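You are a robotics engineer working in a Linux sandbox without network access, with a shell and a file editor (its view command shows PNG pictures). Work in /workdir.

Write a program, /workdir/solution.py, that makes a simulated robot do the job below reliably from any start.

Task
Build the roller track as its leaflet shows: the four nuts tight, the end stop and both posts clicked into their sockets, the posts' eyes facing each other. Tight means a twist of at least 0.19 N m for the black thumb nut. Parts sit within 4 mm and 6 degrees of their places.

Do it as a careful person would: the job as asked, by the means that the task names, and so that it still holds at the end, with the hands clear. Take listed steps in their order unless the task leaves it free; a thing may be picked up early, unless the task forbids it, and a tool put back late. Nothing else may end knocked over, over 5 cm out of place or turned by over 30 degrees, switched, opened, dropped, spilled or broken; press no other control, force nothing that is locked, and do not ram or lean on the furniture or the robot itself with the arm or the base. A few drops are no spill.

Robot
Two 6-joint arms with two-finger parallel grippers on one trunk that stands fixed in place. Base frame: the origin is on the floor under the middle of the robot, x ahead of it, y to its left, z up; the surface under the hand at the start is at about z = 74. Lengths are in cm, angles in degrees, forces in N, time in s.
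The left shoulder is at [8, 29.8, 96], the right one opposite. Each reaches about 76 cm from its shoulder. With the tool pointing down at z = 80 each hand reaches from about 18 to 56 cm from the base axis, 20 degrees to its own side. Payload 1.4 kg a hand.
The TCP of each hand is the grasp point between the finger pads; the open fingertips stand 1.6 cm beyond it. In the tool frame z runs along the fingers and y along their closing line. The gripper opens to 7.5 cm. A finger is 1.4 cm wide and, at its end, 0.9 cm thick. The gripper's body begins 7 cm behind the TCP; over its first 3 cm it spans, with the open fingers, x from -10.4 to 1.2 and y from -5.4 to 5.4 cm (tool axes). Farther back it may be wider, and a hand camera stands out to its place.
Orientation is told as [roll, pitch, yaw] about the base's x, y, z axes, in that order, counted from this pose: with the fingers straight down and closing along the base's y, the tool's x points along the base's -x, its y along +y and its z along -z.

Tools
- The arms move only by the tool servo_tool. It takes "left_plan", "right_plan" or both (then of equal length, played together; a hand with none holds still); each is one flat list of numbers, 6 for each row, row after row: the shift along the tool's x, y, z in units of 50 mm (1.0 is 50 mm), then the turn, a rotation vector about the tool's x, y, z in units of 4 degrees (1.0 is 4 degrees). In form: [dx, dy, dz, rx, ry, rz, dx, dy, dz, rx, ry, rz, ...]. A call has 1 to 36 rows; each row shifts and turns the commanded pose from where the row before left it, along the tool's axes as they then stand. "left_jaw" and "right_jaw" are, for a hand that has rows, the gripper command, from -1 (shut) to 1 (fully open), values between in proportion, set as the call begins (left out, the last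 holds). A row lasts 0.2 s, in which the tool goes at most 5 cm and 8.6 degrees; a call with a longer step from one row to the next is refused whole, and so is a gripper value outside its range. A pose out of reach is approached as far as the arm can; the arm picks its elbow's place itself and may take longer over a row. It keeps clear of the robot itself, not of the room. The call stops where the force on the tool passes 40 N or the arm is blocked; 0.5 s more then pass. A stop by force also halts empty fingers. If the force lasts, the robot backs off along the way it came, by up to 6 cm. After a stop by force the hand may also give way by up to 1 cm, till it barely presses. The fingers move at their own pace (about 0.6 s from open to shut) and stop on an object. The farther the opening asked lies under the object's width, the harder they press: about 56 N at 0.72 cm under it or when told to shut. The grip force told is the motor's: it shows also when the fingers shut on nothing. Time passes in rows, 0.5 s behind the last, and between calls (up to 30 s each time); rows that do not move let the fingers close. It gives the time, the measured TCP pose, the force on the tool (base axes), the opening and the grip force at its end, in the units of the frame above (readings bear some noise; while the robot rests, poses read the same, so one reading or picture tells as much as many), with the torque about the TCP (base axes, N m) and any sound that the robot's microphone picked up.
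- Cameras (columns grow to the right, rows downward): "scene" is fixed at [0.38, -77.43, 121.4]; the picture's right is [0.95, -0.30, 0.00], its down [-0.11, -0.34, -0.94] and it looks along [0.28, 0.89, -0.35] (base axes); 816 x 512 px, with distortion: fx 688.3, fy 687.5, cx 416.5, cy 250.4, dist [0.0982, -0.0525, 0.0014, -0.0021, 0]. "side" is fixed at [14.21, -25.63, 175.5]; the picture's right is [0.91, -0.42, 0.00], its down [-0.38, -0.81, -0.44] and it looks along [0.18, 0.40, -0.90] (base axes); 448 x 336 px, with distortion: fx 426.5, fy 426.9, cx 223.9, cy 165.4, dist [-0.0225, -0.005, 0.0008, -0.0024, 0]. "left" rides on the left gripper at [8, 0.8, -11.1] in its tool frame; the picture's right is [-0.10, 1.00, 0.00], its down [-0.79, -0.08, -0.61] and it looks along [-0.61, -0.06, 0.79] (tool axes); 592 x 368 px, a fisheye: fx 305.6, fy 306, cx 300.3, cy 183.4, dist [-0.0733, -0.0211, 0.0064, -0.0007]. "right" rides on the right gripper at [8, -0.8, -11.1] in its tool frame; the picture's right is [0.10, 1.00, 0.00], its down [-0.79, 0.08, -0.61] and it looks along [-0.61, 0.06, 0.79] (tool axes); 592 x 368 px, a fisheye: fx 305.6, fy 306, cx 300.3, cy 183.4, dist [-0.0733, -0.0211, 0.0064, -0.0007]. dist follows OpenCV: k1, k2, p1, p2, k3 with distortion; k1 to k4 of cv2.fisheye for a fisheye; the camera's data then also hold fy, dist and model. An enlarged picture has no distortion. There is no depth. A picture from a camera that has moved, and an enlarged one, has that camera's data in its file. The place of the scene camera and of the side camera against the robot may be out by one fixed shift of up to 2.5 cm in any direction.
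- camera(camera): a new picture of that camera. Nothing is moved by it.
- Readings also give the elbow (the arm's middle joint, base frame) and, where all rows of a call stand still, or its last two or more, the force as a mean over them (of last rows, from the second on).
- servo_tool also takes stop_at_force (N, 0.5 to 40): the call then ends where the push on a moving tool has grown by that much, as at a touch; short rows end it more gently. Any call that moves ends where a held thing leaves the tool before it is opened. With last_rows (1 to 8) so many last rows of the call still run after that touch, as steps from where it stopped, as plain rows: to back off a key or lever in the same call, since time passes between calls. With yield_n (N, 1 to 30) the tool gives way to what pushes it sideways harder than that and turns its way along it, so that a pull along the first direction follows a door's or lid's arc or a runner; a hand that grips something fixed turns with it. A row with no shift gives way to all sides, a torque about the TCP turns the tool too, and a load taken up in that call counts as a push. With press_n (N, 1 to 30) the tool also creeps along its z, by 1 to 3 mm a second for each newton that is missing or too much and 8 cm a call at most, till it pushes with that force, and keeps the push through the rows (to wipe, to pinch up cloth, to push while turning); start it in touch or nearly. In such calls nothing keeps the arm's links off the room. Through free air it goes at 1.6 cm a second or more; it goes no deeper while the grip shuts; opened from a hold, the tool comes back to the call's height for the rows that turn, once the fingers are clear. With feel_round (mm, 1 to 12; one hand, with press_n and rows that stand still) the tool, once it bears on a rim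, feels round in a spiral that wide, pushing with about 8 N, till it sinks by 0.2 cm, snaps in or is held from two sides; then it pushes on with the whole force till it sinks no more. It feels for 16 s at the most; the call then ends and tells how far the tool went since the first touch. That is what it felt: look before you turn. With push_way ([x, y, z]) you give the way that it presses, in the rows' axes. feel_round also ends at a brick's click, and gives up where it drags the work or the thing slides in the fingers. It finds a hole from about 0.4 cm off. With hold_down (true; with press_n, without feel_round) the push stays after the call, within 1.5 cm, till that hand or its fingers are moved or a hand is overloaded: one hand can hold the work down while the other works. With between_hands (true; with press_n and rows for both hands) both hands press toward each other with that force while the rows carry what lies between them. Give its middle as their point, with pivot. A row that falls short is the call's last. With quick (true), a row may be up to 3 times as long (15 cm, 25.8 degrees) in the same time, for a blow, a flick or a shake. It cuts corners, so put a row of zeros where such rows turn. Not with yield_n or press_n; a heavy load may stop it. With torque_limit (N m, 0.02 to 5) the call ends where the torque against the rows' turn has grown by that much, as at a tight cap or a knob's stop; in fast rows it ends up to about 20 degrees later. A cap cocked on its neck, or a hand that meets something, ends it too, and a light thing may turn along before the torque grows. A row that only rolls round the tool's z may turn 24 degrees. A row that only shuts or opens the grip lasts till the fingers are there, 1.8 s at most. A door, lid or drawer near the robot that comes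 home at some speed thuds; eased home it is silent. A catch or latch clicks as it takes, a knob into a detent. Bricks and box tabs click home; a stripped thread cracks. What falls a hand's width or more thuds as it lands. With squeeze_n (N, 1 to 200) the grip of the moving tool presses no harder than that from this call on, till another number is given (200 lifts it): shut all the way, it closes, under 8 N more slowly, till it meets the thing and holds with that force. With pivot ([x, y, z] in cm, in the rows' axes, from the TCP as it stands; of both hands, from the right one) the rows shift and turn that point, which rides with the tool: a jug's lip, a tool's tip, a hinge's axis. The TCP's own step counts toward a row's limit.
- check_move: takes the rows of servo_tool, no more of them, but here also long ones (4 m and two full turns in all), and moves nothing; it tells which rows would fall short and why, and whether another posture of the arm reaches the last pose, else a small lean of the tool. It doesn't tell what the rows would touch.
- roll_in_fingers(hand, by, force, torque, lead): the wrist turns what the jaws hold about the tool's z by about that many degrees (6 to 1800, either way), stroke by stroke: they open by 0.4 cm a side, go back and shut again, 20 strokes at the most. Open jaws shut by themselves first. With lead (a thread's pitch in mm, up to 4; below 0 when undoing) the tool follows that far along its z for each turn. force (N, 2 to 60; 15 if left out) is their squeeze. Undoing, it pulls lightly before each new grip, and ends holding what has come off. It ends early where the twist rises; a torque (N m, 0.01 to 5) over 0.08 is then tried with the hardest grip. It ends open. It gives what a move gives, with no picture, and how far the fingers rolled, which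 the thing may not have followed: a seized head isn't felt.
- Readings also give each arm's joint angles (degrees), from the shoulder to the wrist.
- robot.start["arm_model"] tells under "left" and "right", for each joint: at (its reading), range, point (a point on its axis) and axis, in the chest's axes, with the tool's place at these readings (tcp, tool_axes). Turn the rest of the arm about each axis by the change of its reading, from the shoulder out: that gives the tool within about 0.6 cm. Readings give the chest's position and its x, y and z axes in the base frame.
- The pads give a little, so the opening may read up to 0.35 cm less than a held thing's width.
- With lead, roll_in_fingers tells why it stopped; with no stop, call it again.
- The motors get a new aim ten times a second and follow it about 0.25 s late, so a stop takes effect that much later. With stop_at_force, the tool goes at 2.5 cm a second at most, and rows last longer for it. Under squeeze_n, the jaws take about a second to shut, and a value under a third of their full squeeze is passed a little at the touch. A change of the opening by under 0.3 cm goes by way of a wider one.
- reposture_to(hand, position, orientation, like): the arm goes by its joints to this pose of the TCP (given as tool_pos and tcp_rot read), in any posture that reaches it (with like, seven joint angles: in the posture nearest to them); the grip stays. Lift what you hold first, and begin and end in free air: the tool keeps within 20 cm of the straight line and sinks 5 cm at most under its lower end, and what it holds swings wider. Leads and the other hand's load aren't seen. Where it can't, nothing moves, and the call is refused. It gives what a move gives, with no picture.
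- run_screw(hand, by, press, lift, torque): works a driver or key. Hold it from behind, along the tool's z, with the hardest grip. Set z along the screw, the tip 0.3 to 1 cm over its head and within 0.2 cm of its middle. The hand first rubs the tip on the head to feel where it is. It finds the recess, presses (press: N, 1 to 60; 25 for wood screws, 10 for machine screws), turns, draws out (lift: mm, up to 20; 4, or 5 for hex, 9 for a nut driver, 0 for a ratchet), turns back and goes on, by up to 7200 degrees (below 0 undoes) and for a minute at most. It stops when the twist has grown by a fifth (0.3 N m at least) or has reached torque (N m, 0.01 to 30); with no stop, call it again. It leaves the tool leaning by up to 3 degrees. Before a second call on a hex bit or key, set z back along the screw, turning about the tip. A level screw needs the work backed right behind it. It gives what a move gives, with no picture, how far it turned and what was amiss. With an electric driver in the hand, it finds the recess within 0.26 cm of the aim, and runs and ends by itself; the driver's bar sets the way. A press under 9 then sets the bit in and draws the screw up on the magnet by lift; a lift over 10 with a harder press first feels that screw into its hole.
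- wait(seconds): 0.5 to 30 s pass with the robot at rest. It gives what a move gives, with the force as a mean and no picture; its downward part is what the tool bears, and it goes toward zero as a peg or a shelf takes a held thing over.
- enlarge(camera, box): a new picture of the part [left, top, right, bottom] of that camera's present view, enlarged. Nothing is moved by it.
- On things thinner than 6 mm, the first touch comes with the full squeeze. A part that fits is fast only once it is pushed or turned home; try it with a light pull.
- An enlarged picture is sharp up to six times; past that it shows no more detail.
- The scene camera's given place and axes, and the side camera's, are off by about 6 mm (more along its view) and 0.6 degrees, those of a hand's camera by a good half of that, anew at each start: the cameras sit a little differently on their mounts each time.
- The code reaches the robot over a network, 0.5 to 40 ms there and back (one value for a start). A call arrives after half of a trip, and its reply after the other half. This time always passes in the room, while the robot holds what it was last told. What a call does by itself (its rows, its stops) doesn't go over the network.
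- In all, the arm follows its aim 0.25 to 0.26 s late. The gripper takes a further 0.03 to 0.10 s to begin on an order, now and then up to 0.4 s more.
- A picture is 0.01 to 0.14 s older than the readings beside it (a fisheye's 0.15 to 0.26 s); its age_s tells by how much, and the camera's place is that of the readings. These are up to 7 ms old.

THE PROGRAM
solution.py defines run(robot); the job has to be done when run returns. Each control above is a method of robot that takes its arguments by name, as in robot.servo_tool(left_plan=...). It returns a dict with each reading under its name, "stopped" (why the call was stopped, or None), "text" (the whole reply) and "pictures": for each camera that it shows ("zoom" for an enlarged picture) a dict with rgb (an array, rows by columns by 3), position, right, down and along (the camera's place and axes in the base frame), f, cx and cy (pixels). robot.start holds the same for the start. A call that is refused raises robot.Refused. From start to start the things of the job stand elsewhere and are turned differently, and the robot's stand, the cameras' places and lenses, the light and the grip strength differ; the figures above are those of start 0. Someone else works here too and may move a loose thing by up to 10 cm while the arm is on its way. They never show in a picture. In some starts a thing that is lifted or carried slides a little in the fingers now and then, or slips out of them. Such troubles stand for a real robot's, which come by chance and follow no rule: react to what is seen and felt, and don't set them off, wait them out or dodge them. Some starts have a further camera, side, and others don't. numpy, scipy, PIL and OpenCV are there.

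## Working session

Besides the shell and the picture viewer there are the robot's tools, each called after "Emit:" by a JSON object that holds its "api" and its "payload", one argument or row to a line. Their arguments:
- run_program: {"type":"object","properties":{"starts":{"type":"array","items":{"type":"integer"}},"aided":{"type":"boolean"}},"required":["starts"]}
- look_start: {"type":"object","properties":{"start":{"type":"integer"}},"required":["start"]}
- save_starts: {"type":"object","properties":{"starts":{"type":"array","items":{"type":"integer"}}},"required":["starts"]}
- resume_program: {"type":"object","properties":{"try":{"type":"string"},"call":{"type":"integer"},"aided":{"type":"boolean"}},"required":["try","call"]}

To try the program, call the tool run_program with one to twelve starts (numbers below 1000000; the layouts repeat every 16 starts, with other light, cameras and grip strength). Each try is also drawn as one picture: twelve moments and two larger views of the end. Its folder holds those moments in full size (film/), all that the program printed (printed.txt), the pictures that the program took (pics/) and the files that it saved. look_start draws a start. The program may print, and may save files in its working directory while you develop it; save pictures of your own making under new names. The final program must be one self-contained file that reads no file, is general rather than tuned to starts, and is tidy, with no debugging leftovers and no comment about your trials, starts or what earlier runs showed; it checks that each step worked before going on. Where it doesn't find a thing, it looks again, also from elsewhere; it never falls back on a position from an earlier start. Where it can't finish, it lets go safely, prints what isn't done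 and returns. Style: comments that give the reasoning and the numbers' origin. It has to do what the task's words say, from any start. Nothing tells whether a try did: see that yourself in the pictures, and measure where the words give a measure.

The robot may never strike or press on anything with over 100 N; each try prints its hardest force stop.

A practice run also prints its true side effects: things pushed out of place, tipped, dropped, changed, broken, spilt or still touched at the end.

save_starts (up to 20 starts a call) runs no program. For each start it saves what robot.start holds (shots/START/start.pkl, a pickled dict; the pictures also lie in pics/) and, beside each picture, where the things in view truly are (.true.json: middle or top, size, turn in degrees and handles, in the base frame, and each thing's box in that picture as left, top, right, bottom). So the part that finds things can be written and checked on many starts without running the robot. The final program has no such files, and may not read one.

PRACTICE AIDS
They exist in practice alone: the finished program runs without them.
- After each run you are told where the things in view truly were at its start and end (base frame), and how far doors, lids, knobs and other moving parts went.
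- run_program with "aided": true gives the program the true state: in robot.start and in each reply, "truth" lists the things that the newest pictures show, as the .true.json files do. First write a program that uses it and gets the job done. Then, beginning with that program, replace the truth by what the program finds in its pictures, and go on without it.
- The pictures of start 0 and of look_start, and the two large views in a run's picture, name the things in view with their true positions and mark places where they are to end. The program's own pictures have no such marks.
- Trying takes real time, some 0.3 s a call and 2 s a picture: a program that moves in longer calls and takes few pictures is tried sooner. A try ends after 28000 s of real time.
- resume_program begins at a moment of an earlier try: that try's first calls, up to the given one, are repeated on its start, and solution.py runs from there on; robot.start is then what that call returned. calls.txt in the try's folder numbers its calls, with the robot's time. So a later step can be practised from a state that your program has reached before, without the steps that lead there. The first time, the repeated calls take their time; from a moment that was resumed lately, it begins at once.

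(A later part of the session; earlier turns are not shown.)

```bash
cd /workdir; cat src/35_search.py src/50_survey.py
```

```text
# ------------------------------------------------------------------------------------------------------------- search

def column(*heights):
    return box([0], [0], heights)


# For each kind: the turn after which it looks the same, the grid step of a search, and points that have a colour seen
# from any side ("not" for those beside it that must not have it). The first group lies about the upright axis.
LOOKS = {
    "bed": (360, 1.0, [("dark", box((-2, 2), (-2, 2), [1])), ("dark", box((-7, -3.5, 3.5, 7), (-6, 0, 6), [1])),
                       ("red", box((9.5, 12.1), pair(1.3), [1.7])), ("blue", box(pair(1.3), (-7.5, -4.9), [1.7]))]),
    "full tray": (180, 0.7, [("green", column(2)), ("green", box(np.arange(-2, 3) * PITCH, (-2.3, 0, 2.3), [2])),
                             ("wood", box((-8.5, -5.4, -1.8, 1.8, 5.4, 8.5), pair(3.6), [2.2]))]),
    "full rack": (180, 0.7, [("wood", column(0.75)), ("wood", box((-8.5, -4, 0, 4, 8.5), (-3.5, 0, 3.5), [0.75])),
                             ("not wood", np.vstack([box(pair(12), (-3, 0, 3), [0]), box((-6, 0, 6), pair(7), [0])]))]),
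    "tray": (180, 0.7, [("wood", column(0.45)), ("wood", box((-8.5, -5.4, -1.8, 1.8, 5.4, 8.5), pair(3.6), [2.2]))]),
    "leaflet": (80, 0.7, [("green", on_leaflet([4.7], (-0.5, 0, 0.5))), ("yellow", on_leaflet((3.1, 6.3), (-3, 0, 3))),
                          ("not dark", on_leaflet((1.6, 10.5, 20), (8, 19, 22, 33)))]),
    "plate": (180, 0.5, [("busy", column(4)), ("pale", box((-9, -5.4, -1.8, 1.8, 5.4, 9), [0], (2, 4.4)))]),
    "rail": (180, 0.5, [("yellow", column(0.6)), ("yellow", box((-11.4, -8, -4, 4, 8, 11.4), pair(0.4), [0.6])),
                        ("not yellow", box((-14.5, -12.9, 12.9, 14.5), [0], [0.5])),
                        ("not yellow", box((-8, 0, 8), pair(1.9), [0.6]))]),
    "roller": (180, 0.5, [("green", column(0)), ("green", box(pair(0.5), (-2.5, 0, 2.5), [0])),
                          ("not green", box([0], pair(4), [0]))]),
    "nut": (0, 0.4, [("dark", drum([(0.6, 0.9)], 6)), ("lighter", drum([(2.1, 0.8)], 10))]),
    "stop": (180, 0.5, [("red", column(0.6, 2, 4, 6.3)), ("red", box([0], pair(1.7), (2, 4, 6.3)))]),
    "sender": (90, 0.5, [("blue", column(0.6, 2, 3.5, 5, 6.6, 7.8))]),
    "reflector": (90, 0.4, [("busy", column(0.6, 3, 5, 7.5)), ("pale", column(0.6, 2, 3.5, 5, 6.6, 7.8))]),
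}
LOOKS["rack"] = LOOKS["full rack"]


def least_score(kind):
    """Half the score of a true fit. A roller's is low, as its round ends show few edges."""
    return 0.25 if kind == "roller" else 0.38


def lookup(view, Q):
    """Rows and columns of points in the camera's frame, and which of them the picture shows."""
    px = view.project(Q) + 0.5
    x, y = np.moveaxis(np.clip(px, 0, view.size - 1).astype(np.int32), -1, 0)
    return (y, x), (Q[..., 2] > 2) & (px > 0).all(-1) & (px < view.size).all(-1) & (view.colour("open")[y, x] > 0)


def placed(N, P):
    """The points P under each of the poses N."""
    return np.einsum("kij,nj->kni", N[:, :3, :3], P, optimize=True) + N[:, None, :3, 3]


def colour_score(groups, poses, views, spread=0.0, unseen=0.2):
    """For each pose, how well the marks have their colours, forgiving spread cm; a hidden group scores unseen."""
    score = 1.0
    for name, P in groups:
        total, count = 0.0, 0.0
        for view in views:
            Q = placed(inv(view.pose) @ poses, P)
            at, seen = lookup(view, Q)
            if seen.any():
                size = 2 * int(spread * view.f / np.median(Q[seen, 2])) + 1
                image = cv2.dilate(view.colour(name), np.ones((size, size), np.uint8))
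                total, count = total + (image[at] / 255 * seen).mean(1), count + seen.mean(1)
        score = score * (total + 0.1 * unseen) / (count + 0.1)
    return score * np.ones(len(poses))


def edge_score(solid, poses, views, spread):
    """For each pose, how much better the pictures' edges agree with the solid's than with edges across them."""
    lengths = norm(solid.edges[:, 1] - solid.edges[:, 0]) * solid.sharp
    at = np.linspace(0, lengths.sum(), 122)[1:-1]
    e = np.searchsorted(np.cumsum(lengths), at)
    a, b, m, n = solid.edges[e].swapaxes(0, 1)
    P = b + unit(a - b) * (np.cumsum(lengths)[e] - at)[:, None]
    total, count = 0.0, 20.0
    for view in views:
        N = inv(view.pose) @ poses
        Q = placed(N, P)
        (y, x), seen = lookup(view, Q)
        if seen.any():
            rays = -np.einsum("kij,ki->kj", N[:, :3, :3], N[:, :3, 3])[:, None] - P
            seen &= np.maximum(np.sum(rays * m, -1), np.sum(rays * n, -1)) > 0
            along = view.project(placed(N, P + 0.05 * unit(b - a))) - view.project(Q)
            k = np.round(np.arctan2(along[..., 0], -along[..., 1]) * 8 / np.pi).astype(int) % 8
            size = 2 * int(spread * view.f / np.median(Q[..., 2]).clip(8) + 0.5) + 1
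            clear, across = view.edges()
            maps = np.array([cv2.dilate(clear * (across - np.uint8((32 * i - 25) % 256) < 51), np.ones((size, size), np.uint8))
                             for i in range(8)])
            total = total + ((maps[k, y, x] / 255 - maps[(k + 4) % 8, y, x] / 510) * seen).sum(1)
            count = count + seen.sum(1)
    return total / count * np.ones(len(poses))


def candidates(kind, views, allowed, count, rest=np.eye(4), spread=0.0):
    """The likeliest poses of a thing that rests on the table where the function allowed says so, best first."""
    period, grid, groups = LOOKS[kind]
    solid, period = SOLIDS[kind], period if tilt(rest) < 1 else 360
    cells = box(np.arange(18, 85, grid), np.arange(-50, 60, grid), [TABLE])  # what the arms reach, and the leaflet
    cells = cells[allowed(cells)]
    poses = np.tile(rest, (len(cells), 1, 1))
    poses[:, :3, 3] += cells
    name, P = groups[0]
    out = norm(apply(rest, P)[:, :2])
    score = colour_score([(name, P[out < out.min() + 0.6])], poses, views, spread)
    cells = cells[np.argsort(-score)[:min(np.sum(score > 0.3), 6000)]]
    if not len(cells):
        return []
    span = norm(apply(rest, solid.corners)[:, :2]).max()
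    turns = np.linspace(0, period, int(np.radians(period) * span / grid / 1.2) + 1, endpoint=False)
    best, scores = np.zeros((0, 4, 4)), np.zeros(0)
    for angle in turns:
        poses = np.tile(Rz(angle) @ rest, (len(cells), 1, 1))
        poses[:, :3, 3] += cells
        best, scores = np.r_[best, poses], np.r_[scores, colour_score(groups, poses, views, spread)]
        keep = np.argsort(-scores)[:400 if kind in PAINT or span > 5 else 6000]  # small grey things are told by edges
        best, scores = best[keep], scores[keep]
    scores *= np.concatenate([edge_score(solid, best[i:i + 1000], views, 0.55 * grid + spread)
                              for i in range(0, len(best), 1000)]).clip(0.01)
    found = []
    while len(found) < count and scores.max() > 0:
        found.append(best[scores.argmax()])
        scores[norm(best[:, :3, 3] - found[-1][:3, 3]) < min(span, 2.0) + 0.2] = 0
    return found


def lengthwise(rail, view, others):
    """How far a rail's colour lies along its length from where it is thought to be, which its long edges cannot tell."""
    marks, steps = box(np.arange(-24, 24, 0.25), [0], [0.55]), np.arange(-12, 12.1, 0.25)
    P, eye = apply(rail.pose, marks), view.pose[:3, 3]
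    at, seen = lookup(view, apply(inv(view.pose), P))
    for other in others:
        seen &= ~other.solid.hides(apply(inv(other.pose), P), apply(inv(other.pose), eye), 0.3)
    yellow, eye = (view.colour("yellow")[at] / 255 - 0.5) / 2 * seen, apply(inv(rail.pose), eye)
    gains = np.array([yellow @ rail.solid.hides(marks - (x, 0, 0), eye - (x, 0, 0)) for x in steps])
    gains -= gains[steps == 0]  # in cm of the line that come to have the right colour
    best = np.argmax(gains - abs(steps) / 5)
    LOG("lengthwise", steps[best], gains[best]) if steps[best] else 0
    return steps[best] if gains[best] > 0.8 else 0


def shown(view, solid, M):
    """The share of a solid that lies in the picture and clear of the gripper."""
    return lookup(view, apply(inv(view.pose) @ M, solid.points))[1].mean()


def vouch(kind, views, guess, others):
    """Fits a candidate in each view that shows it, as the views disagree by millimetres. Gives a score and a pose."""
    solid, fits, hits = SOLIDS[kind], [], []
    for view in views:
        if shown(view, solid, guess) > 0.4:
            fits.append(Fit([Thing(kind, guess)], [view], (0.4, 0.4, 0.05, 0.2, 0.2, 15), (0.6, 0.3, 0.12), others))
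            colour = colour_score(LOOKS[kind][2], fits[-1].pose[None], [view], unseen=1)[0]
            hits.append(fits[-1].score * fits[-1].count * min((2 if kind in PAINT else 1.25) * colour, 1))
    return (sum(hits) / (sum(f.count for f in fits) + 10), fits[np.argmax(hits)].pose) if fits else (0.0, guess)


def eye_forward(post, views, others):
    """The post's pose with its eye along y: of its four quarter turns, that with most of the eye's colour in place."""
    marks = apply(shift(0, 1.18, 7.32) @ Rx(90), drum([(0.2, 0), (0.45, 0)], 8))
    marks = np.vstack([marks, apply(shift(0, 0.98, 7.32) @ Rx(90), drum([(0.7, 0)], 16))])
    colour, poses, votes = "red" if post.kind == "reflector" else "black", [post.pose @ Rz(90 * k) for k in range(4)], []
    for M in poses:
        votes.append(0.0)
        for view in views:
            if shown(view, post.solid, M) > 0.4:
                W = Fit([Thing(post.kind, M)], [view], (0.3, 0.3, 0.05, 0.2, 0.2, 4), (0.4, 0.15), others).pose
                Q = apply(inv(view.pose) @ W, marks)
                at, seen = lookup(view, Q)
                seen &= ~post.solid.hides(marks, apply(inv(W), view.pose[:3, 3]))
                votes[-1] += np.sum((view.colour(colour)[at] / 255 - 0.3) * seen * view.f / Q[:, 2])
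    LOG("eye", post.kind, np.array(votes).round())
    return poses[np.argmax(votes)]


# -------------------------------------------------------------------------------------------------------- calibration

LANDMARKS = ("bed", "full tray", "full rack")
LOOSE = {"rail": 2, "stop": 1, "sender": 1, "nut": 4, "reflector": 1}
POSTS = ("reflector", "sender")
STANDING = ("stop",) + POSTS


def sight(kind, view, guess=None):
    """Where a big thing stands before the camera: (kind, view, pose in the camera's frame, covariance), or None."""
    guesses = [guess] if guess is not None else candidates(kind, [view], lambda P: P[:, 0] < 72, 2, spread=0.5)
    fits = [Fit([Thing(kind, M)], [view], (2, 2, 2, 4, 4, 4), (1.5, 1, 0.6, 0.3, 0.15, 0.08)) for M in guesses]
    fit = max(fits, key=lambda f: f.score, default=None)
    if fit is None or fit.score < 0.58 or fit.count < 200:
        return None
    # Besides the fit's own error, play and flex put the hand some 0.08 cm and 0.15 degrees off in each posture.
    tool = inv(fit.pose) @ view.tool
    J = np.array([twist(tool @ step(e) @ inv(tool)) for e in np.diag(np.repeat([0.08, 0.15], 3))]).T
    return kind, view, inv(view.pose) @ fit.pose, 4 * np.linalg.inv(fit.information + 1e-3 * np.eye(6)) + J @ J.T


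def calibrate(arms, sightings):
    """Sets each arm's joint offsets so that the landmarks stand level and still. Returns their poses."""
    kinds = sorted({kind for kind, _, _, _ in sightings})
    roots = [np.linalg.cholesky(np.linalg.inv(cover)).T for _, _, _, cover in sightings]
    begun = {kind: view.pose @ N for kind, view, N, _ in sightings}
    doubt = np.array([0.3, 0.6, 0.9, 4, 1.5, 3.5, 0.15, 0.15, 0.2])  # the wrist has most of the error that the task tells of

    def unpack(x):
        arms[0].correct(x[:9].copy())
        arms[1].correct(x[9:18].copy())
        return {kind: shift(a, b, TABLE) @ Rz(c) for kind, (a, b, c) in zip(kinds, x[18:].reshape(-1, 3))}

    def errors(x):
        places = unpack(x)
        out = [x[:18] / np.tile(doubt, 2)]
        for (kind, view, N, _), root in zip(sightings, roots):
            D = inv(view.pose @ N) @ places[kind]
            out.append(root @ twist(D @ Rz(180) if D[0, 0] < 0 and LOOKS[kind][0] == 180 else D))
        return np.concatenate(out)

    x = np.concatenate([arm.errors for arm in arms] + [[*begun[kind][:2, 3], heading(begun[kind])] for kind in kinds])
    result = least_squares(errors, least_squares(errors, x, max_nfev=4).x, loss="cauchy", f_scale=3, max_nfev=8)
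    places = unpack(result.x)
    LOG("calib", *[a.errors for a in arms], "res", norm(result.fun[18:].reshape(-1, 6)).round(1))
    return places


# -------------------------------------------------------------------------------------------------------------- scene

class Scene:
    """The two arms and what is known of the table."""

    def __init__(self, robot):
        self.arms = [Arm(robot, side) for side in ("left", "right")]
        self.things, self.views, self.sightings, self.places = [], [], [], {}
        self.bed = self.leaflet = self.area = None
        self.stand = Thing("stand", np.eye(4))
        self.lost = []  # things to be looked for anew
        self.missed = []  # the tool's poses in grasps that failed
        self.stuck = []  # parts that cannot be moved aside

    def others(self, *left_out):
        return [thing for thing in self.things if thing not in left_out]

    def floor(self, P):
        """The height to travel at: 3 cm over the posts, the tallest parts, and as far from the leaflet and the panel."""
        height = np.where(P[:, 0] < 19, 15.5, 12.4)  # the stand's slab ends at x = 16.4, 13.5 cm over the table
        for thing in self.things:
            if thing.kind in ("leaflet", "panel"):
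                x, y, _ = apply(inv(thing.pose), P).T
                over = np.minimum((x + 5.5) * np.sqrt(3), 30) * (abs(y - 13.7) < 25)
                height = np.maximum(height, over if thing.kind == "leaflet" else 16 * (x > -19) * (y > -1))
        return TABLE + height

    def park(self, arm):
        """Draws an arm in to its own side, out of the other's way, and turns its camera on the bed."""
        side = np.sign(arm.base[1])
        q = np.array([30 * side, -2, 8, -14, 0, 0.0])
        if self.bed:
            def astray(wrist):  # the bed should show above the fingertips, with the wrist bent no more than that needs
                way = unit(apply(inv(arm.forward(np.r_[q[:3], wrist]) @ arm.mount), self.bed.middle + (0, 0, 3)))
                return np.r_[way - (0, -0.3, 0.95), (wrist - q[3:]) / (200, 200, 600)]
            q[3:] = least_squares(astray, (-15, 0, -60 * side), bounds=((-50, -50, -105), (-12, 50, 105))).x
        if abs(q - arm.q).max() > 8:
            arm.travel(arm.forward(q), self.floor, width=0.5)

    def go(self, arm, M, **options):
        self.park(self.arms[arm is self.arms[0]])
        arm.travel(M, self.floor, **options)

    def overlook(self, arm, place, yaw=0.0, height=22.0):
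        """Takes the camera as nearly over a place as the arm allows, seen along yaw from the arm's foot."""
        swing = np.degrees(np.arctan2(*(place - arm.base)[1::-1]))
        for back in range(40):
            M = shift(place[0], place[1], TABLE + height) @ Rz(swing) @ shift(-back) @ Ry(-min(back, 16)) @ Rz(yaw)
            M = M @ shift(3) @ DOWN
            if arm.margin(M) > 8:
                return self.go(arm, M, width=7.5)
        raise Trouble("no arm's posture looks at a place")

    def note_landmarks(self, view):
        self.views.append(view)
        for kind in LANDMARKS:
            guess = self.places.get(kind)
            if guess is None or shown(view, SOLIDS[kind], guess) > 0.4:
                seen = guess is not None and sight(kind, view, guess) or sight(kind, view)
                self.sightings += [seen] if seen else []
        if self.sightings and self.sightings[-1][1] is view:
            self.places = calibrate(self.arms, self.sightings)

    def check_camera(self, arm):
        """Finds how the camera sits, from the fingers; if the background hides their edges it waits for another."""
        if arm.mount is arm.told_mount:
            views = []
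            for width in (1.0, 6.0):
                arm.jaws(width)
                views.append(arm.zoom(0, 0.05, 0.4))
            mount = find_mount(arm, views)
            arm.mount = arm.mount if mount is None else mount

    def survey(self):
        """Each hand looks over its half of the table, and from two sides at a landmark to tell its joints apart."""
        for arm in self.arms:
            side = np.sign(arm.base[1])
            for x, y, pitch in ((37, 10, -5), (45, 12, -18), (49, 34, -18), (37, 34, -5)):
                self.go(arm, hand_pose(x, y * side, 98, 0, pitch), width=7.5)
                view = arm.zoom(0, -0.52, 0.85)
                self.check_camera(arm)
                self.note_landmarks(view)
            arm.white = np.median([view.white for view in self.views[-4:]], 0)
            if self.places:
                near = min(self.places.values(), key=lambda M: norm(M[:3, 3] - arm.base - (25, 0, 0)))[:3, 3]
                for yaw in (-75, 75):
                    self.overlook(arm, near, yaw)
                    self.note_landmarks(arm.look(near + box(pair(12), pair(12), (0, 4)), 0))
        for arm, y in itertools.product(self.arms, (22, 0, 48)):
            if len(self.places) < len(LANDMARKS):
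                self.overlook(arm, np.array([45, y * np.sign(arm.base[1]), TABLE]))
                self.note_landmarks(arm.zoom(0, -0.52, 0.85))
        if len(self.places) < len(LANDMARKS):
            raise Trouble("not found: " + ", ".join(kind for kind in LANDMARKS if kind not in self.places))
        self.bed, tray, rack = (Thing(kind.split()[-1], self.places[kind]) for kind in LANDMARKS)
        self.things = [self.bed, tray, rack, self.stand] + [Thing("plate", M, rack) for M in IN_RACK]
        self.things += [Thing("roller", M, tray) for M in IN_TRAY]
        fits = [Fit([Thing("leaflet", M)], self.views, (1, 1, 0.3, 0.3, 2, 3), (1.5, 1, 0.5, 0.25), self.things)
                for M in candidates("leaflet", self.views, lambda P: P[:, 0] > 45, 3, Rz(-40), 0.4)]
        best = max(fits, key=lambda fit: fit.score, default=None)
        if best and best.score > 0.35:
            self.leaflet = Thing("leaflet", level(best.pose))
            self.things.append(self.leaflet)
        LOG("leaflet", [round(f.score, 2) for f in fits])
        for kind, count in LOOSE.items():
            self.things += self.gather(kind, count)
        self.mark_off(self.unexplained())
        self.views, self.sightings = [], []

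    def vacant(self, P, others, gap=0.5):
        """Which places on the table are before the leaflet and clear of the other things."""
        free = np.full(len(P), True)
        if self.leaflet:
            x, y, _ = apply(inv(self.leaflet.pose), P).T
            free = (x < -2) & (x > -55) & (abs(y - 13.7) < 45)  # the bench is 50 cm deep there, the kit's share 70 wide
        for thing in others:
            sides = ConvexHull(apply(thing.pose, thing.solid.corners)[:, :2]).equations
            free &= (P[:, :2] @ sides[:, :2].T + sides[:, 2]).max(1) > gap
        return free

    def gather(self, kind, count, likely=(), fallen=False):
        """Finds the things of a kind; likely are poses to try first. A doubtful one is looked at from close by.

        While some are missing it looks from more places, and is a little less choosy each time.
        """
        more = [(x, y, yaw) for yaw in (0, 60) for x, y in itertools.product((52, 30), (-8, 18, -30, 42))]
        found, rejected, least = [], [], least_score(kind) + 0.02
        while True:
            known, guesses = self.things + found, list(likely)
            for rest in RESTS[kind] if fallen else RESTS[kind][:1]:
                guesses += candidates(kind, self.views, lambda P: self.vacant(P, known + [t for _, t in rejected]),
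                                      count + 5, rest, 0.15)
                for lift in (1, 2) if fallen and kind in PAINT else ():  # on top of something
                    guesses += candidates(kind, self.views, lambda P: self.vacant(P, [t for t in known if t.kind == kind]),
                                          2, shift(z=lift) @ rest, 0.15)
            ranked = sorted((vouch(kind, self.views, M, known) for M in guesses), key=lambda scored: -scored[0])
            LOG(kind, [(round(float(s), 2), M[:3, 3].round(1)) for s, M in ranked[:count + 2]])
            for score, M in ranked:
                thing = Thing(kind, M)
                if len(found) < count and score > least / 2 and self.apart(thing, found):
                    if score < least or kind in POSTS:
                        score, thing.local = self.look_closer(kind, M)
                    if score < least:
                        rejected.append((score, thing))
                    else:
                        found.append(thing)
            for score, thing in sorted(rejected, key=lambda scored: -scored[0]):
                if len(found) < count and score >= least and self.apart(thing, found):
                    found.append(thing)
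            if len(found) == count:
                for post in found if kind in POSTS else ():
                    post.local = eye_forward(post, self.views, self.things)
                return found
            if not more:
                raise Missing("not found: " + kind)
            least = max(0.92 * least, 0.7 * least_score(kind))
            for x, y, yaw in (more.pop(0), more.pop(0)):
                self.views.append(self.close_view(np.array([[x, y, TABLE]]), yaw, 15))

    def apart(self, thing, found):
        """Whether a thing is not one that is known already."""
        same = [t for t in self.things + found if t.kind == thing.kind and abs(t.middle[2] - thing.middle[2]) < 3]
        return self.vacant(thing.middle[None], same)[0]

    def look_closer(self, kind, guess):
        """Scores a candidate afresh in a close view, in which it may lie a centimetre from where it was expected."""
        thing = Thing(kind, guess)
        self.views.append(self.close_view(thing.bounds))
        rest = shift(*-thing.middle[:2], -TABLE) @ guess
        poses = [guess] + candidates(kind, self.views[-1:], lambda P: norm((P - thing.middle)[:, :2]) < 2.5, 1, rest)
        turns = (0, 90, 180, 270) if kind in POSTS else (0,)
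        found = [vouch(kind, self.views[-1:], M @ Rz(a), self.things) for M in poses for a in turns]
        LOG("  close", np.array([s for s, _ in found]))
        return max(found, key=first)

    def lie_of(self, nut):
        """The pose of a nut that may have fallen on its rim or its top, or lean on something.

        Its collar shows only from close by, and faintly; the rest that explains most edges there is taken.
        """
        views, found = [self.close_view(nut.bounds, yaw, 1.5) for yaw in (0, 70)], []
        for rest in RESTS["nut"]:
            guesses = [candidates("nut", [view], lambda P: norm((P - nut.middle)[:, :2]) < 2, 1, rest) for view in views]
            for lean, trust in ((0.2, 1), (8, 0.9)):
                fits = [best_fit([Thing("nut", M)], [view], (0.4, 0.4, 0.05 + lean / 40, lean, lean, 0.01 + tilt(rest) / 6),
                                 spread(0, 1, 0.3), self.things, reach=0.4) for view, some in zip(views, guesses) for M in some]
                if fits:
                    found.append((trust * sum(fit.count * (fit.score - 0.15) for fit in fits), max(fits, key=lambda f: f.score).pose))
        LOG("lie", [(round(s), round(tilt(M)), M[2, 2] > 0) for s, M in found])
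        return max(found, key=first)[1] if found else nut.pose

    def close_view(self, points, yaw=0.0, spare=3.0):
        arm = min(self.arms, key=lambda a: norm(points.mean(0) - a.base))
        self.overlook(arm, points.mean(0), yaw, 17)
        return arm.look(points, spare)

    def unexplained(self):
        """Points over the table that no view shows against bare table, and that no known thing explains."""
        P = box(np.arange(14, 80, 0.5), np.arange(-48, 56, 0.5), [TABLE + 1.5])
        for view in self.views:
            at, seen = lookup(view, apply(inv(view.pose), P))
            P = P[~seen | (view.colour("pale")[at] < 128)]
        return P[self.vacant(P, self.things, 1.0)]

    def mark_off(self, points):
        """Notes the kit's share of the bench, which is all that is known to be firm and free, and what is beside it.

        The neighbours' leaflets stand in line with the kit's own. Their coloured boxes show among the points; the
        grey panel does not, but it keeps 8 cm behind the tape that the kit's left end nearly touches.
        """
        frame = self.leaflet.pose if self.leaflet else shift(75, 0, TABLE)
        P = np.vstack([apply(inv(frame), thing.bounds) for thing in self.things if thing.kind not in ("stand", "leaflet")])
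        (front, right, _), (back, left, _) = P.min(0), P.max(0)
        self.area = Thing("area", frame, solid=Solid([box((front + 1.5, back + 1.5), (right - 1.5, left + 1.5), (0, 1))]))
        self.things += [Thing("panel", frame @ shift(y=left + 6)), Thing("leaflet", frame @ shift(2, right - 40))]
        corner, mask = np.array([front + 4, right - 15]), np.zeros((100, 180), np.uint8)
        cells = np.round((apply(inv(frame), points)[:, :2] - corner) / 0.5).astype(int)
        mask[tuple(cells[((cells >= 0) & (cells < mask.shape)).all(1)].T)] = 1
        for operation in (cv2.MORPH_CLOSE, cv2.MORPH_OPEN):  # closes the gaps of lettering, then drops specks and lines
            mask = cv2.morphologyEx(mask, operation, np.ones((5, 5), np.uint8))
        for y, x, wide, long, _ in cv2.connectedComponentsWithStats(mask)[2][1:] * 0.5:
            solid = Solid([box((x - 0.5, x + long), (y - 0.5, y + wide), (0, 2.5)) + (*corner, 0)])
            if not right < solid.middle[1] < left:
                self.things.append(Thing("box", frame, solid=solid))
```

```bash
cd /workdir; cat src/30_vision.py
```

```text
# ------------------------------------------------------------------------------------------------------------- vision

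HUES = {  # middle and half width of the hue, least saturation
    "red": (0, 17, 0.4), "blue": (218, 20, 0.4), "green": (143, 25, 0.35), "yellow": (50, 12, 0.5), "wood": (34, 13, 0.25)}
PAINT = {"roller": "green", "rail": "yellow", "stop": "red", "sender": "blue"}


class View:
    """An enlarged hand-camera picture. Its pose follows the arm's calibration, also a later one."""

    def __init__(self, arm, picture):
        self.arm, self.rgb = arm, picture["rgb"]
        self.width = max(arm.width, arm.span if arm.held else 0)  # the fingers give round a load
        self.read = joints(shift(*-arm.told_base) @ picture_pose(picture) @ inv(arm.told_mount)) + arm.lash
        self.f, self.centre = picture["f"], np.array([picture["cx"], picture["cy"]]) - 0.5
        self.size = np.array(self.rgb.shape[1::-1])
        lab = cv2.GaussianBlur(cv2.cvtColor(self.rgb.astype(np.float32) / 255, cv2.COLOR_RGB2Lab), (0, 0), 0.6)
        self.lab = (100 * lab).astype(np.int16)  # whole hundredths take half the memory
        self.maps, self.outlines, self.fix = {}, {}, np.eye(4)
        self.beside = []  # the other hand's solids, with their poses

    @property
    def tool(self):
        return self.fix @ self.arm.forward(self.read + self.arm.offsets)

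    @property
    def pose(self):
        return self.tool @ self.arm.mount

    def project(self, Q):
        return Q[..., :2] / np.maximum(Q[..., 2:], 1e-3) * self.f + self.centre

    def profiles(self, px, normal, reach):
        """Lab colours across the picture's edges, a pixel apart and averaged a little along them."""
        across = np.arange(-reach, reach + 1)[:, None] * normal[:, None]
        return sum(sample(self.lab, (px + k * normal[:, ::-1] * (1, -1))[:, None] + across) / 300 for k in (-1.7, 0, 1.7))

    def colour(self, name):
        """How well each pixel has the colour, from 0 to 255; "open" marks those that the gripper does not hide."""
        if "open" not in self.maps:
            self.sort_colours()
        if name == "busy" and name not in self.maps:
            reach = int(self.f / 25) | 1  # the width of a post's stem, seen from afar
            self.maps[name] = cv2.dilate(self.edges()[0], np.ones((reach, reach), np.uint8))
        return 255 - self.maps[name[4:]] if name.startswith("not ") else self.maps[name]

    def sort_colours(self):
        free = np.full(self.rgb.shape[:2], 255, np.uint8)
        for solid, M in gripper(np.eye(4), self.width, SEEN_FINGERS):
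            Q = apply(inv(self.arm.mount) @ M, solid.points)
            cv2.fillConvexPoly(free, cv2.convexHull(self.project(Q[Q[:, 2] > 1.5]).astype(np.int32)), 0)
        rgb = cv2.GaussianBlur(self.rgb, (0, 0), 0.8).astype(np.float32) + 4
        self.white = self.arm.white
        if self.white is None:
            # The table is grey, so in a wide view the commonest tint near grey is that of the light and the camera.
            some = rgb[::6, ::6][free[::6, ::6] > 0]
            tints, tint = np.log(some / some.mean(1, keepdims=True)), np.zeros(3)
            for width in (0.3, 0.2, 0.12, 0.08):
                grey = np.exp(-0.5 * (norm(tints - tint) / width) ** 2) * some.mean(1)
                tint = grey @ tints / (grey.sum() + 1e-6)
            self.white = np.exp(tint) * np.percentile(some.mean(1)[grey >= np.median(grey)], 80)
        hue, saturation, value = cv2.split(cv2.cvtColor((rgb / self.white).astype(np.float32), cv2.COLOR_RGB2HSV))
        maps = {key: ramp(abs((hue - middle + 180) % 360 - 180), half + 4, half - 4) * ramp(saturation, least - 0.1, least + 0.1)
                for key, (middle, half, least) in HUES.items()}
        maps["dark"] = ramp(value, 0.8, 0.55) * ramp(saturation, 0.45, 0.3)
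        maps["lighter"] = 1 - 0.6 * maps["dark"]  # asks little, as shadows and the bench's edge are dark too
        maps["black"] = ramp(value, 0.5, 0.3) * ramp(saturation, 0.6, 0.4)
        maps["pale"] = ramp(value, 0.3, 0.5) * ramp(saturation, 0.3, 0.18)
        self.maps.update({key: (255 * m).astype(np.uint8) for key, m in maps.items()}, open=free)

    def edges(self):
        """How clear an edge each pixel has, and across which direction, in steps of 1/256 of a half turn."""
        if "edges" not in self.maps:
            lab = cv2.GaussianBlur(self.lab.astype(np.float32) / 100, (0, 0), 0.7)
            dx, dy = (cv2.Sobel(lab, cv2.CV_32F, i, 1 - i) / 8 for i in (1, 0))
            xx, yy, xy = (dx * dx).sum(2), (dy * dy).sum(2), (dx * dy).sum(2)
            self.maps["edges"] = ((255 * (xx + yy) / (xx + yy + 1)).astype(np.uint8),
                                  (np.arctan2(2 * xy, xx - yy) * 128 / np.pi % 256).astype(np.uint8))
        return self.maps["edges"]


def sample(image, px):
    return cv2.remap(image, px.astype(np.float32), None, cv2.INTER_LINEAR, borderMode=cv2.BORDER_REPLICATE)


def outline(view, camera, thing, M, blockers, spacing):
    """Points on the edges that the view shows of a thing at M, in its frame: places, directions and ways out of it."""
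    N = inv(camera) @ M
    eye, E = inv(N)[:3, 3], thing.solid.edges
    front = np.einsum("ek,efk->fe", eye - E[:, 0], E[:, 2:]) > 0
    rim = front[0] ^ front[1]
    drawn = rim | thing.solid.sharp & front[0]
    E, rim = E[drawn], rim[drawn]
    ends = apply(N, E[:, :2])
    ends[..., 2] = np.maximum(ends[..., 2], 2)
    length = np.minimum(norm(view.project(ends[:, 0]) - view.project(ends[:, 1])), 3000)
    count = np.diff(np.r_[0, np.round(np.cumsum(length) / spacing)]).astype(int)
    e = np.repeat(np.arange(len(E)), count)
    t = (np.arange(len(e)) - np.repeat(np.cumsum(count) - count, count) + 0.5) / count[e]
    P = E[e, 0] + t[:, None] * (E[e, 1] - E[e, 0])
    Q = apply(N, P)
    px = view.project(Q)
    ok = (Q[:, 2] > 2) & (px > 3).all(1) & (px < view.size - 4).all(1)
    P, e = P[ok], e[ok]
    for other, W, margin in [(thing.solid, M, 0)] + blockers:
        back = inv(W)
        A, source = apply(back @ M, P + 0.02 * (E[e, 2] + E[e, 3])), apply(back, camera[:3, 3])
        way = other.middle - source
        near = np.flatnonzero(way @ way - (unit(A - source) @ way) ** 2 < (other.radius + 0.2) ** 2)
        if len(near):
            gone = near[other.hides(A[near], source, margin)]
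            P, e = np.delete(P, gone, 0), np.delete(e, gone)
    return P, unit(E[e, 1] - E[e, 0]), (E[e, 2] + E[e, 3]) * rim[e, None]


class Match:
    """The four strongest picture edges beside each point of some moved things' outlines, up to reach cm away."""

    def __init__(self, view, things, move, reach, others):
        camera, poses, spacing = view.pose, [move @ thing.pose for thing in things], 5 if reach < 0.3 else 9
        self.view, self.from_base, outlines, blockers = view, inv(camera), [], None
        for thing, M in zip(things, poses):
            # Working out what is hidden takes most of the time, and it changes little while the thing stays near.
            corners, known = apply(self.from_base @ M, thing.solid.bounds), view.outlines.get((thing, spacing))
            if not known or norm(corners - known[0]).max() > 0.05 + 2 * reach:
                blockers = blockers or ([(t.solid, W, 0.04) for t, W in zip(things, poses)] + [(t.solid, t.pose, 0.04) for t in others]
                                        + [(s, W, 0.03) for s, W in gripper(view.tool, view.width, SEEN_FINGERS) + view.beside])
                known = view.outlines[thing, spacing] = corners, *outline(
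                    view, camera, thing, M, [b for b in blockers if b[1] is not M], spacing)
            outlines.append((apply(M, known[1]), known[2] @ M[:3, :3].T, known[3] @ M[:3, :3].T))
        self.P, along, out = map(np.vstack, zip(*outlines))
        if not len(self.P):
            return
        Q = apply(self.from_base, self.P)
        self.px = view.project(Q)
        self.normal = unit(view.project(apply(self.from_base, self.P + 0.01 * along)) - self.px)[:, ::-1] * (1, -1)
        self.scale = view.f / np.median(Q[:, 2])
        self.reach = np.clip(reach * self.scale, 2.5, 40)
        r = int(np.ceil(self.reach))
        colours = view.profiles(self.px, self.normal, r + 2)
        slope = norm(colours[:, 2:] - colours[:, :-2]) / 2
        a, b, c = slope[:, :-2], slope[:, 1:-1], slope[:, 2:]
        peaks = np.where((b > a) & (b >= c), b, 0)
        best = np.argsort(-peaks, axis=1)[:, :4]
        fraction = np.clip((a - c) / np.minimum(2 * (a - 2 * b + c), -1e-6), -0.5, 0.5)
        self.offset = best - r + np.take_along_axis(fraction, best, 1)
        peaks = np.take_along_axis(peaks, best, 1)
        # One Lab unit a pixel is about what stands out from the grain.
        self.strength = peaks ** 2 / (peaks ** 2 + 1) * np.sqrt(peaks / (peaks[:, :1] + 1e-6))
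        # An edge of a painted part counts little unless it has that colour on its inner side, or on both sides.
        side = np.sum((view.project(apply(self.from_base, self.P + 0.01 * out)) - self.px) * self.normal, 1)
        inner = (0.5 + np.sign(side.round(6)) / 2)[:, None]
        kinds = np.repeat([thing.kind for thing in things], [len(P) for P, _, _ in outlines])
        for kind in set(kinds) & set(PAINT):
            before, after = (sample(view.colour(PAINT[kind]), self.px[:, None] + (self.offset + k)[..., None] *
                                    self.normal[:, None]) / 255 for k in (-3, 3))
            self.strength[kinds == kind] *= (0.3 + 0.7 * (inner * before + (1 - inner) * after))[kinds == kind]

    def weigh(self, move, sigma):
        Q = apply(self.from_base @ move, self.P)
        miss = self.offset - np.sum((self.view.project(Q) - self.px) * self.normal, 1)[:, None]
        return Q, miss, self.strength * np.exp(-0.5 * (miss / sigma) ** 2)

    def hits(self, move):
        """How well each point lies on an edge. Edges are rounded by some 0.03 cm, which close up is over a pixel."""
        return self.weigh(move, max(1, 0.035 * self.scale))[2].max(1)

    def equations(self, move, frame, sigma):
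        """Normal equations for a further step in the given frame."""
        Q, miss, w = self.weigh(move, sigma)
        total = w.sum(1)
        miss = (w * miss).sum(1) / (total + 1e-9)
        w = total / (total + 0.15) / (2 * max(sigma, 1)) ** 2  # halved, as neighbouring points err together
        N = self.from_base @ frame
        g = np.c_[self.normal, -np.sum(self.normal * Q[:, :2], 1) / Q[:, 2]] * self.view.f / Q[:, 2:] @ N[:3, :3]
        J = np.hstack([g, np.radians(cross(apply(inv(N), Q), g))])
        return J.T @ (J * w[:, None]), J.T @ (w * miss)


class Fit:
    """Moves some things, as one, onto the edges in the views; pose is where the first of them comes to lie.

    doubt holds the standard errors of their places in cm and degrees, along and about the axes of frame (the first
    thing's upright frame if none is given), and x a first step. score is the share of the outline that ends on edges.
    """

    def __init__(self, things, views, doubt, reaches=(0.5, 0.2, 0.08), others=(), frame=None, x=np.zeros(6)):
        frame = level(things[0].pose) if frame is None else frame
        prior, others = np.diag(1 / np.square(doubt)), [thing for thing in others if thing not in things]
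        for reach in reaches:
            begun = frame @ step(x)
            matches = [m for m in (Match(view, things, begun @ inv(frame), reach, others) for view in views) if len(m.P)]
            for share in np.geomspace(0.5, 0.2, 6):
                F, H, g = frame @ step(x), prior.copy(), -prior @ x
                for m in matches:
                    h, b = m.equations(F @ inv(begun), F, max(share * m.reach, 0.8))
                    H, g = H + h, g + b
                x = twist(step(x) @ step(1.3 * np.linalg.solve(H, g)))  # reweighting converges slowly, so overshoot
        self.move, self.x, self.information = frame @ step(x) @ inv(frame), x, H - prior
        self.pose = self.move @ things[0].pose
        hits = [m.hits(frame @ step(x) @ inv(begun)) for m in matches]
        self.each = np.array([(h.mean(), len(h)) for h in hits]).ravel()
        self.count = sum(map(len, hits))
        self.score = sum(h.sum() for h in hits) / (self.count + 5)


def spread(a, b, reach):
    """First steps for a fit: a grid of three by three along two axes."""
    return [reach * (i * np.eye(6)[a] + j * np.eye(6)[b]) for i in (0, -1, 1) for j in (0, -1, 1)]


def best_fit(things, views, doubt, starts, others, frame=None, reach=0.5):
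    """Tries a fit from several first steps, since parallel edges and shadows offer false ones."""
    rough = [Fit(things, views, doubt, (reach, 0.6 * reach), others, frame, np.asarray(x, float)) for x in starts]
    rough.sort(key=lambda fit: -fit.score)
    fits = [Fit(things, views, doubt, (0.2, 0.08), others, frame, fit.x) for fit in rough[:2]]
    return max(fits, key=lambda fit: fit.score)


def finger_outline(view, mount):
    """Pixels on both fingers' silhouettes, with their outward normals."""
    counts = (16, 12, 6, 3, 0, 6, 10, 10)
    P, D = np.array([(a + (i + 0.5) / n * (b - a), unit(b - a))
                     for a, b, n in zip(FINGER_OUTLINE, FINGER_OUTLINE[1:], counts) for i in range(n)]).swapaxes(0, 1)
    P = np.vstack([(P + (0, view.width / 2, 0)) * (1, s, 1) for s in SIGNS])
    D = np.vstack([D * (s, 1, s) for s in SIGNS])
    px = view.project(apply(inv(mount), P))
    return px, unit(view.project(apply(inv(mount), P + 0.01 * D)) - px)[:, ::-1] * (-1, 1)


def find_mount(arm, views):
    """The camera's pose in the tool frame, from pictures of the dark fingers at two openings."""
    shifts = box(range(-90, 91, 3), range(-90, 91, 3), [0])[:, :2]
    score = 0
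    for view in views:
        slope = np.stack(np.gradient(cv2.GaussianBlur(view.lab[..., 0] / 100, (0, 0), 3))[::-1], -1)
        px, normal = finger_outline(view, arm.told_mount)
        at = np.clip(np.round(px + shifts[:, None]), 0, view.size - 1).astype(int)
        score += np.clip(np.sum(slope[at[..., 1], at[..., 0]] * normal, -1), 0, 3).mean(1)
    x = np.r_[-shifts[score.argmax()] / views[0].f * 13, 0, 0, 0, 0]  # the fingers are some 13 cm from the camera
    doubt = np.repeat([0.4, 0.25], 3)  # how differently the cameras sit on their mounts
    for reach in (20, 10, 5, 3):
        seen = []
        for view in views:
            px, normal = finger_outline(view, arm.told_mount @ step(x))
            light = view.profiles(px, normal, reach + 2)[..., 0]
            slope = (light[:, 2:] - light[:, :-2]) / 2
            k = slope[:, 1:-1].argmax(1)
            a, b, c = (slope[np.arange(len(k)), k + i] for i in range(3))
            offset = k - reach + np.clip((a - c) / np.minimum(2 * (a - 2 * b + c), -1e-6), -0.5, 0.5)
            ok = (b > 2) & (px > 5).all(1) & (px < view.size - 6).all(1)
            seen.append((view, ok, normal, px + offset[:, None] * normal))
        result = least_squares(lambda x: np.concatenate(
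            [np.sum((finger_outline(view, arm.told_mount @ step(x))[0] - px) * normal, 1)[ok]
             for view, ok, normal, px in seen] + [x / doubt]), x, loss="soft_l1", max_nfev=12)
        x = result.x
    # The outline has 252 points in the two pictures; a true fit has most of them within a pixel.
    return arm.told_mount @ step(x) if np.sum(abs(result.fun) < 1) > 130 else None
```

```bash
cd /workdir; cat dev/lg.sh; grep -n -B14 -A10 "out of reach" runs/032_start67/log.txt | grep -v miss | cut -c1-220; echo ------; grep -n -B22 -A12 "not on its stud" runs/032_start68/log.txt | grep -v miss | cut -c1-220
```

```text
#!/bin/bash
grep -hE '^\[|Error|Trouble|line ' /workdir/runs/$1*/log.txt | grep -v calib | sed -E 's/ +/ /g; s/\[ /[/g; s/ \]/]/g; s/([ [-])0\./\1./g' | cut -c1-${2:-170}
252-[421.4 v99] locate bed [ 0.03 -0.13 -0.07 -0.11 -0.    0.12] 0.65 989
253-[421.4 v100] watch [ 0.09  0.05  0.07  0.09 -0.11  0.12] 0.66 1171
254-[421.4 v100] grip [-0.04 -0.01  0.02  0.02  0.49  0.05] [  0.47 106.     0.32  33.  ] or [-0.04 -0.01  0.02  0.02  0.59  0.05] [  0.47 106.     0.33  33.  ]
255-[421.4 v100] lowered [ 0.    0.1  -0.02  0.    0.1   0.13] [ 0.7 -0.8  2.9] None
256-[426.0 v101] locate bed [-0.04  0.1   0.12  0.05  0.01 -0.07] 0.60 1309
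257-[426.0 v101] placed roller [ 0.02  0.05 -0.07 -0.59 -0.05  0.15] 0.70 146 0.12
258-[426.0 v101] CHECK roller6 cpu 161
259-[426.0 v101] PLAN rail left 2.44 [55.11  6.66 74.59] [ 0.33 -0.    1.89] tilt 12 lean 13 13 4 0 
261-[432.1 v102] locate rail [-0.99  0.06  0.16 -0.02 -0.24 -0.03] 0.82 219
262-[432.1 v102] lengthwise 0.25 0.05
263-[435.2 v103] locate rail [ 0.02  0.16  0.09 -0.    0.08 -0.25] 0.87 281
264-[444.7 v103] down [ 0.15 -0.08  0.11  0.    0.08 -0.4 ] [ 1.9 -1.   5.4]
265-[446.4 v103] shut 1.50 53.30 [ 0.04 -0.01  0.1  -0.1  -0.09 -0.44]
266:[446.4 v103] TROUBLE a move is out of reach 
267-[446.4 v103] CHECK trouble cpu 163
269-[456.8 v104] grip [ 0.03  0.01  0.01 -0.   -0.07  0.1 ] [  0.85 235.  ] or [ 0.47  0.02 -0.09 -0.01 -0.95  0.03] [  0.96 217.  ]
270-[460.3 v104] set [-0.03  0.16  0.12 -0.34  0.06 -0.03] [-3.5  1.6  6.4]
271-[463.3 v105] locate rail [ 0.47  0.    0.25  0.   -0.11  0.1 ] 0.93 254
272-[463.3 v105] PLAN rail left 1.05 [49.81  5.57 74.96] [0.  0.  1.8] tilt 0 lean 0 1 0 0 
274-[471.5 v106] locate rail [ 0.38  0.06 -0.08  0.   -0.18 -0.01] 0.94 220
275-[474.3 v107] locate rail [ 0.02  0.06 -0.04 -0.02 -0.06 -0.  ] 0.85 380
276-[477.4 v107] down [-0.04 -0.04  0.04 -0.28 -0.37 -0.04] [-0.3 -0.4  0.5]
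------
442-[987.9 v155] landed [ 0.06 -0.04  0.55  0.06 -0.04  0.5 ] [-3.4  1.2  1.5] 0.34
443-[987.9 v156] locate bed [-0.05 -0.05 -0.11 -0.19 -0.13  0.38] 0.66 792
444-[987.9 v157] watch [-0.09  0.09 -0.1  -0.02 -0.42 -0.1 ] 0.65 1139
445-[987.9 v157] grip [-0.    0.05 -0.01  0.05  0.49  0.03] [  0.81 135.     0.71  60.  ] or [-0.    0.05 -0.01  0.05  0.61  0.03] [  0.82 132.     0.68  58.  ]
446-[987.9 v157] peck 0 0 [ 0.11 -0.07  0.62  0.13 -0.1   0.6 ] [-3.4  1.2  1.5] 
447-[992.5 v157] stroke left 24 0.00
449-[995.9 v158] locate bed [-0.11 -0.04  0.1   0.27  0.68 -0.08] 0.66 1127
450-[1007.1 v158] turn 0 -0.02 2.35 [-0.02  0.03  1.66] -> 0.03 [0.52 0.24 1.7 ] [ 0.5 -3.   5.8] None 
451-[1023.9 v158] turn 1 -0.06 2.25 [-0.18  0.06  1.85] -> 0.04 [0.5  0.22 1.81] [-0.4 -3.3  6.4] None 
452-[1041.9 v158] turn 2 0.02 2.26 [-0.05  0.03  1.79] -> 0.06 [0.47 0.25 1.76] [ 0.  -2.9  6.2] None 
453-[1059.5 v158] turn 3 -0.07 2.25 [-0.06  0.04  1.72] -> 0.03 [0.46 0.22 1.75] [ 1.4 -2.7  4.5] None 
454-[1077.0 v158] turn 4 0.00 2.24 [-0.08 -0.01  1.79] -> 0.06 [0.52 0.2  1.77] [-2.9  0.3  1. ] None 
455-[1093.8 v158] turn 5 -0.06 2.27 [ 0.02 -0.02  1.8 ] -> 0.08 [0.47 0.22 1.77] [ 0.  -2.2  5.9] None 
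456-[1111.4 v158] turn 6 -0.03 2.41 [-0.11  0.02  1.75] -> 0.03 [0.51 0.2  1.71] [-2.1 -1.2  0.7] None 
457-[1128.0 v158] turn 7 -0.01 2.40 [-0.13  0.01  1.77] -> 0.07 [0.48 0.22 1.75] [-0.1 -4.9  4.3] None 
458-[1145.6 v158] turn 8 0.01 2.25 [-0.63 -0.03  1.6 ] -> 0.06 [0.79 0.21 1.6 ] [-1.2 -4.9  5.9] None 
459-[1162.3 v158] turn 9 0.05 2.29 [-0.18 -0.01  1.74] -> 0.08 [0.5  0.19 1.74] [ 1.  -3.3  4.7] None 
460-[1179.4 v158] turn 10 -0.01 2.25 [-0.1   0.    1.72] -> 0.07 [0.47 0.23 1.77] [-0.3 -2.9  3.3] None 
461-[1196.2 v158] turn 11 0.02 2.21 [-0.12  0.01  1.82] -> 0.04 [0.48 0.21 1.81] [ 0.7 -3.8  3.6] None 
462-[1213.8 v158] turn 12 -0.04 2.38 [-0.02 -0.01  1.77] -> 0.05 [0.45 0.19 1.74] [ 0.6 -2.5  4.9] None 
463-[1231.2 v158] turn 13 -0.08 2.40 [-0.09 -0.02  1.82] -> 0.04 [0.45 0.19 1.81] [ 0.  -4.1  3.5] None 
464:[1244.0 v158] TROUBLE the nut is not on its stud 
465-[1246.5 v158] CHECK trouble cpu 255
468-[1255.4 v160] nut [(0.6, array([40.9, 15.9, 81.3])), (0.57, array([40.9, 15.9, 81. ])), (0.25, array([32.9, 14.1, 75.2]))]
469-[1255.4 v160] SOUGHT nut [40.87 15.9  81.96] 0.48
470-[1255.4 v160] stroke left 24 0.00
472-[1263.6 v161] locate bed [ 0.04  0.03  0.14  0.02  1.08 -0.11] 0.63 1117
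473-[1275.3 v161] turn 0 -0.02 2.23 [-0.15  0.06  1.78] -> 0.11 [0.24 0.18 1.79] [ 0.9 -2.6  4.9] None 
474-[1288.2 v161] turn 1 -0.06 2.25 [-0.17  0.1   2.02] -> -0.14 [-0.04  0.1   1.99] [ 1.8 -1.2  2.1] stopped in row 5 (left hand): the torque grew by the amount asked; the commanded pose is now the measured one 
475-[1294.0 v161]   twist -2.73 -0.45 [0.02 0.07 0.28] 
476-[1295.0 v161]   twist -5.47 -3.52 [-0.01  0.08  0.21] 
```

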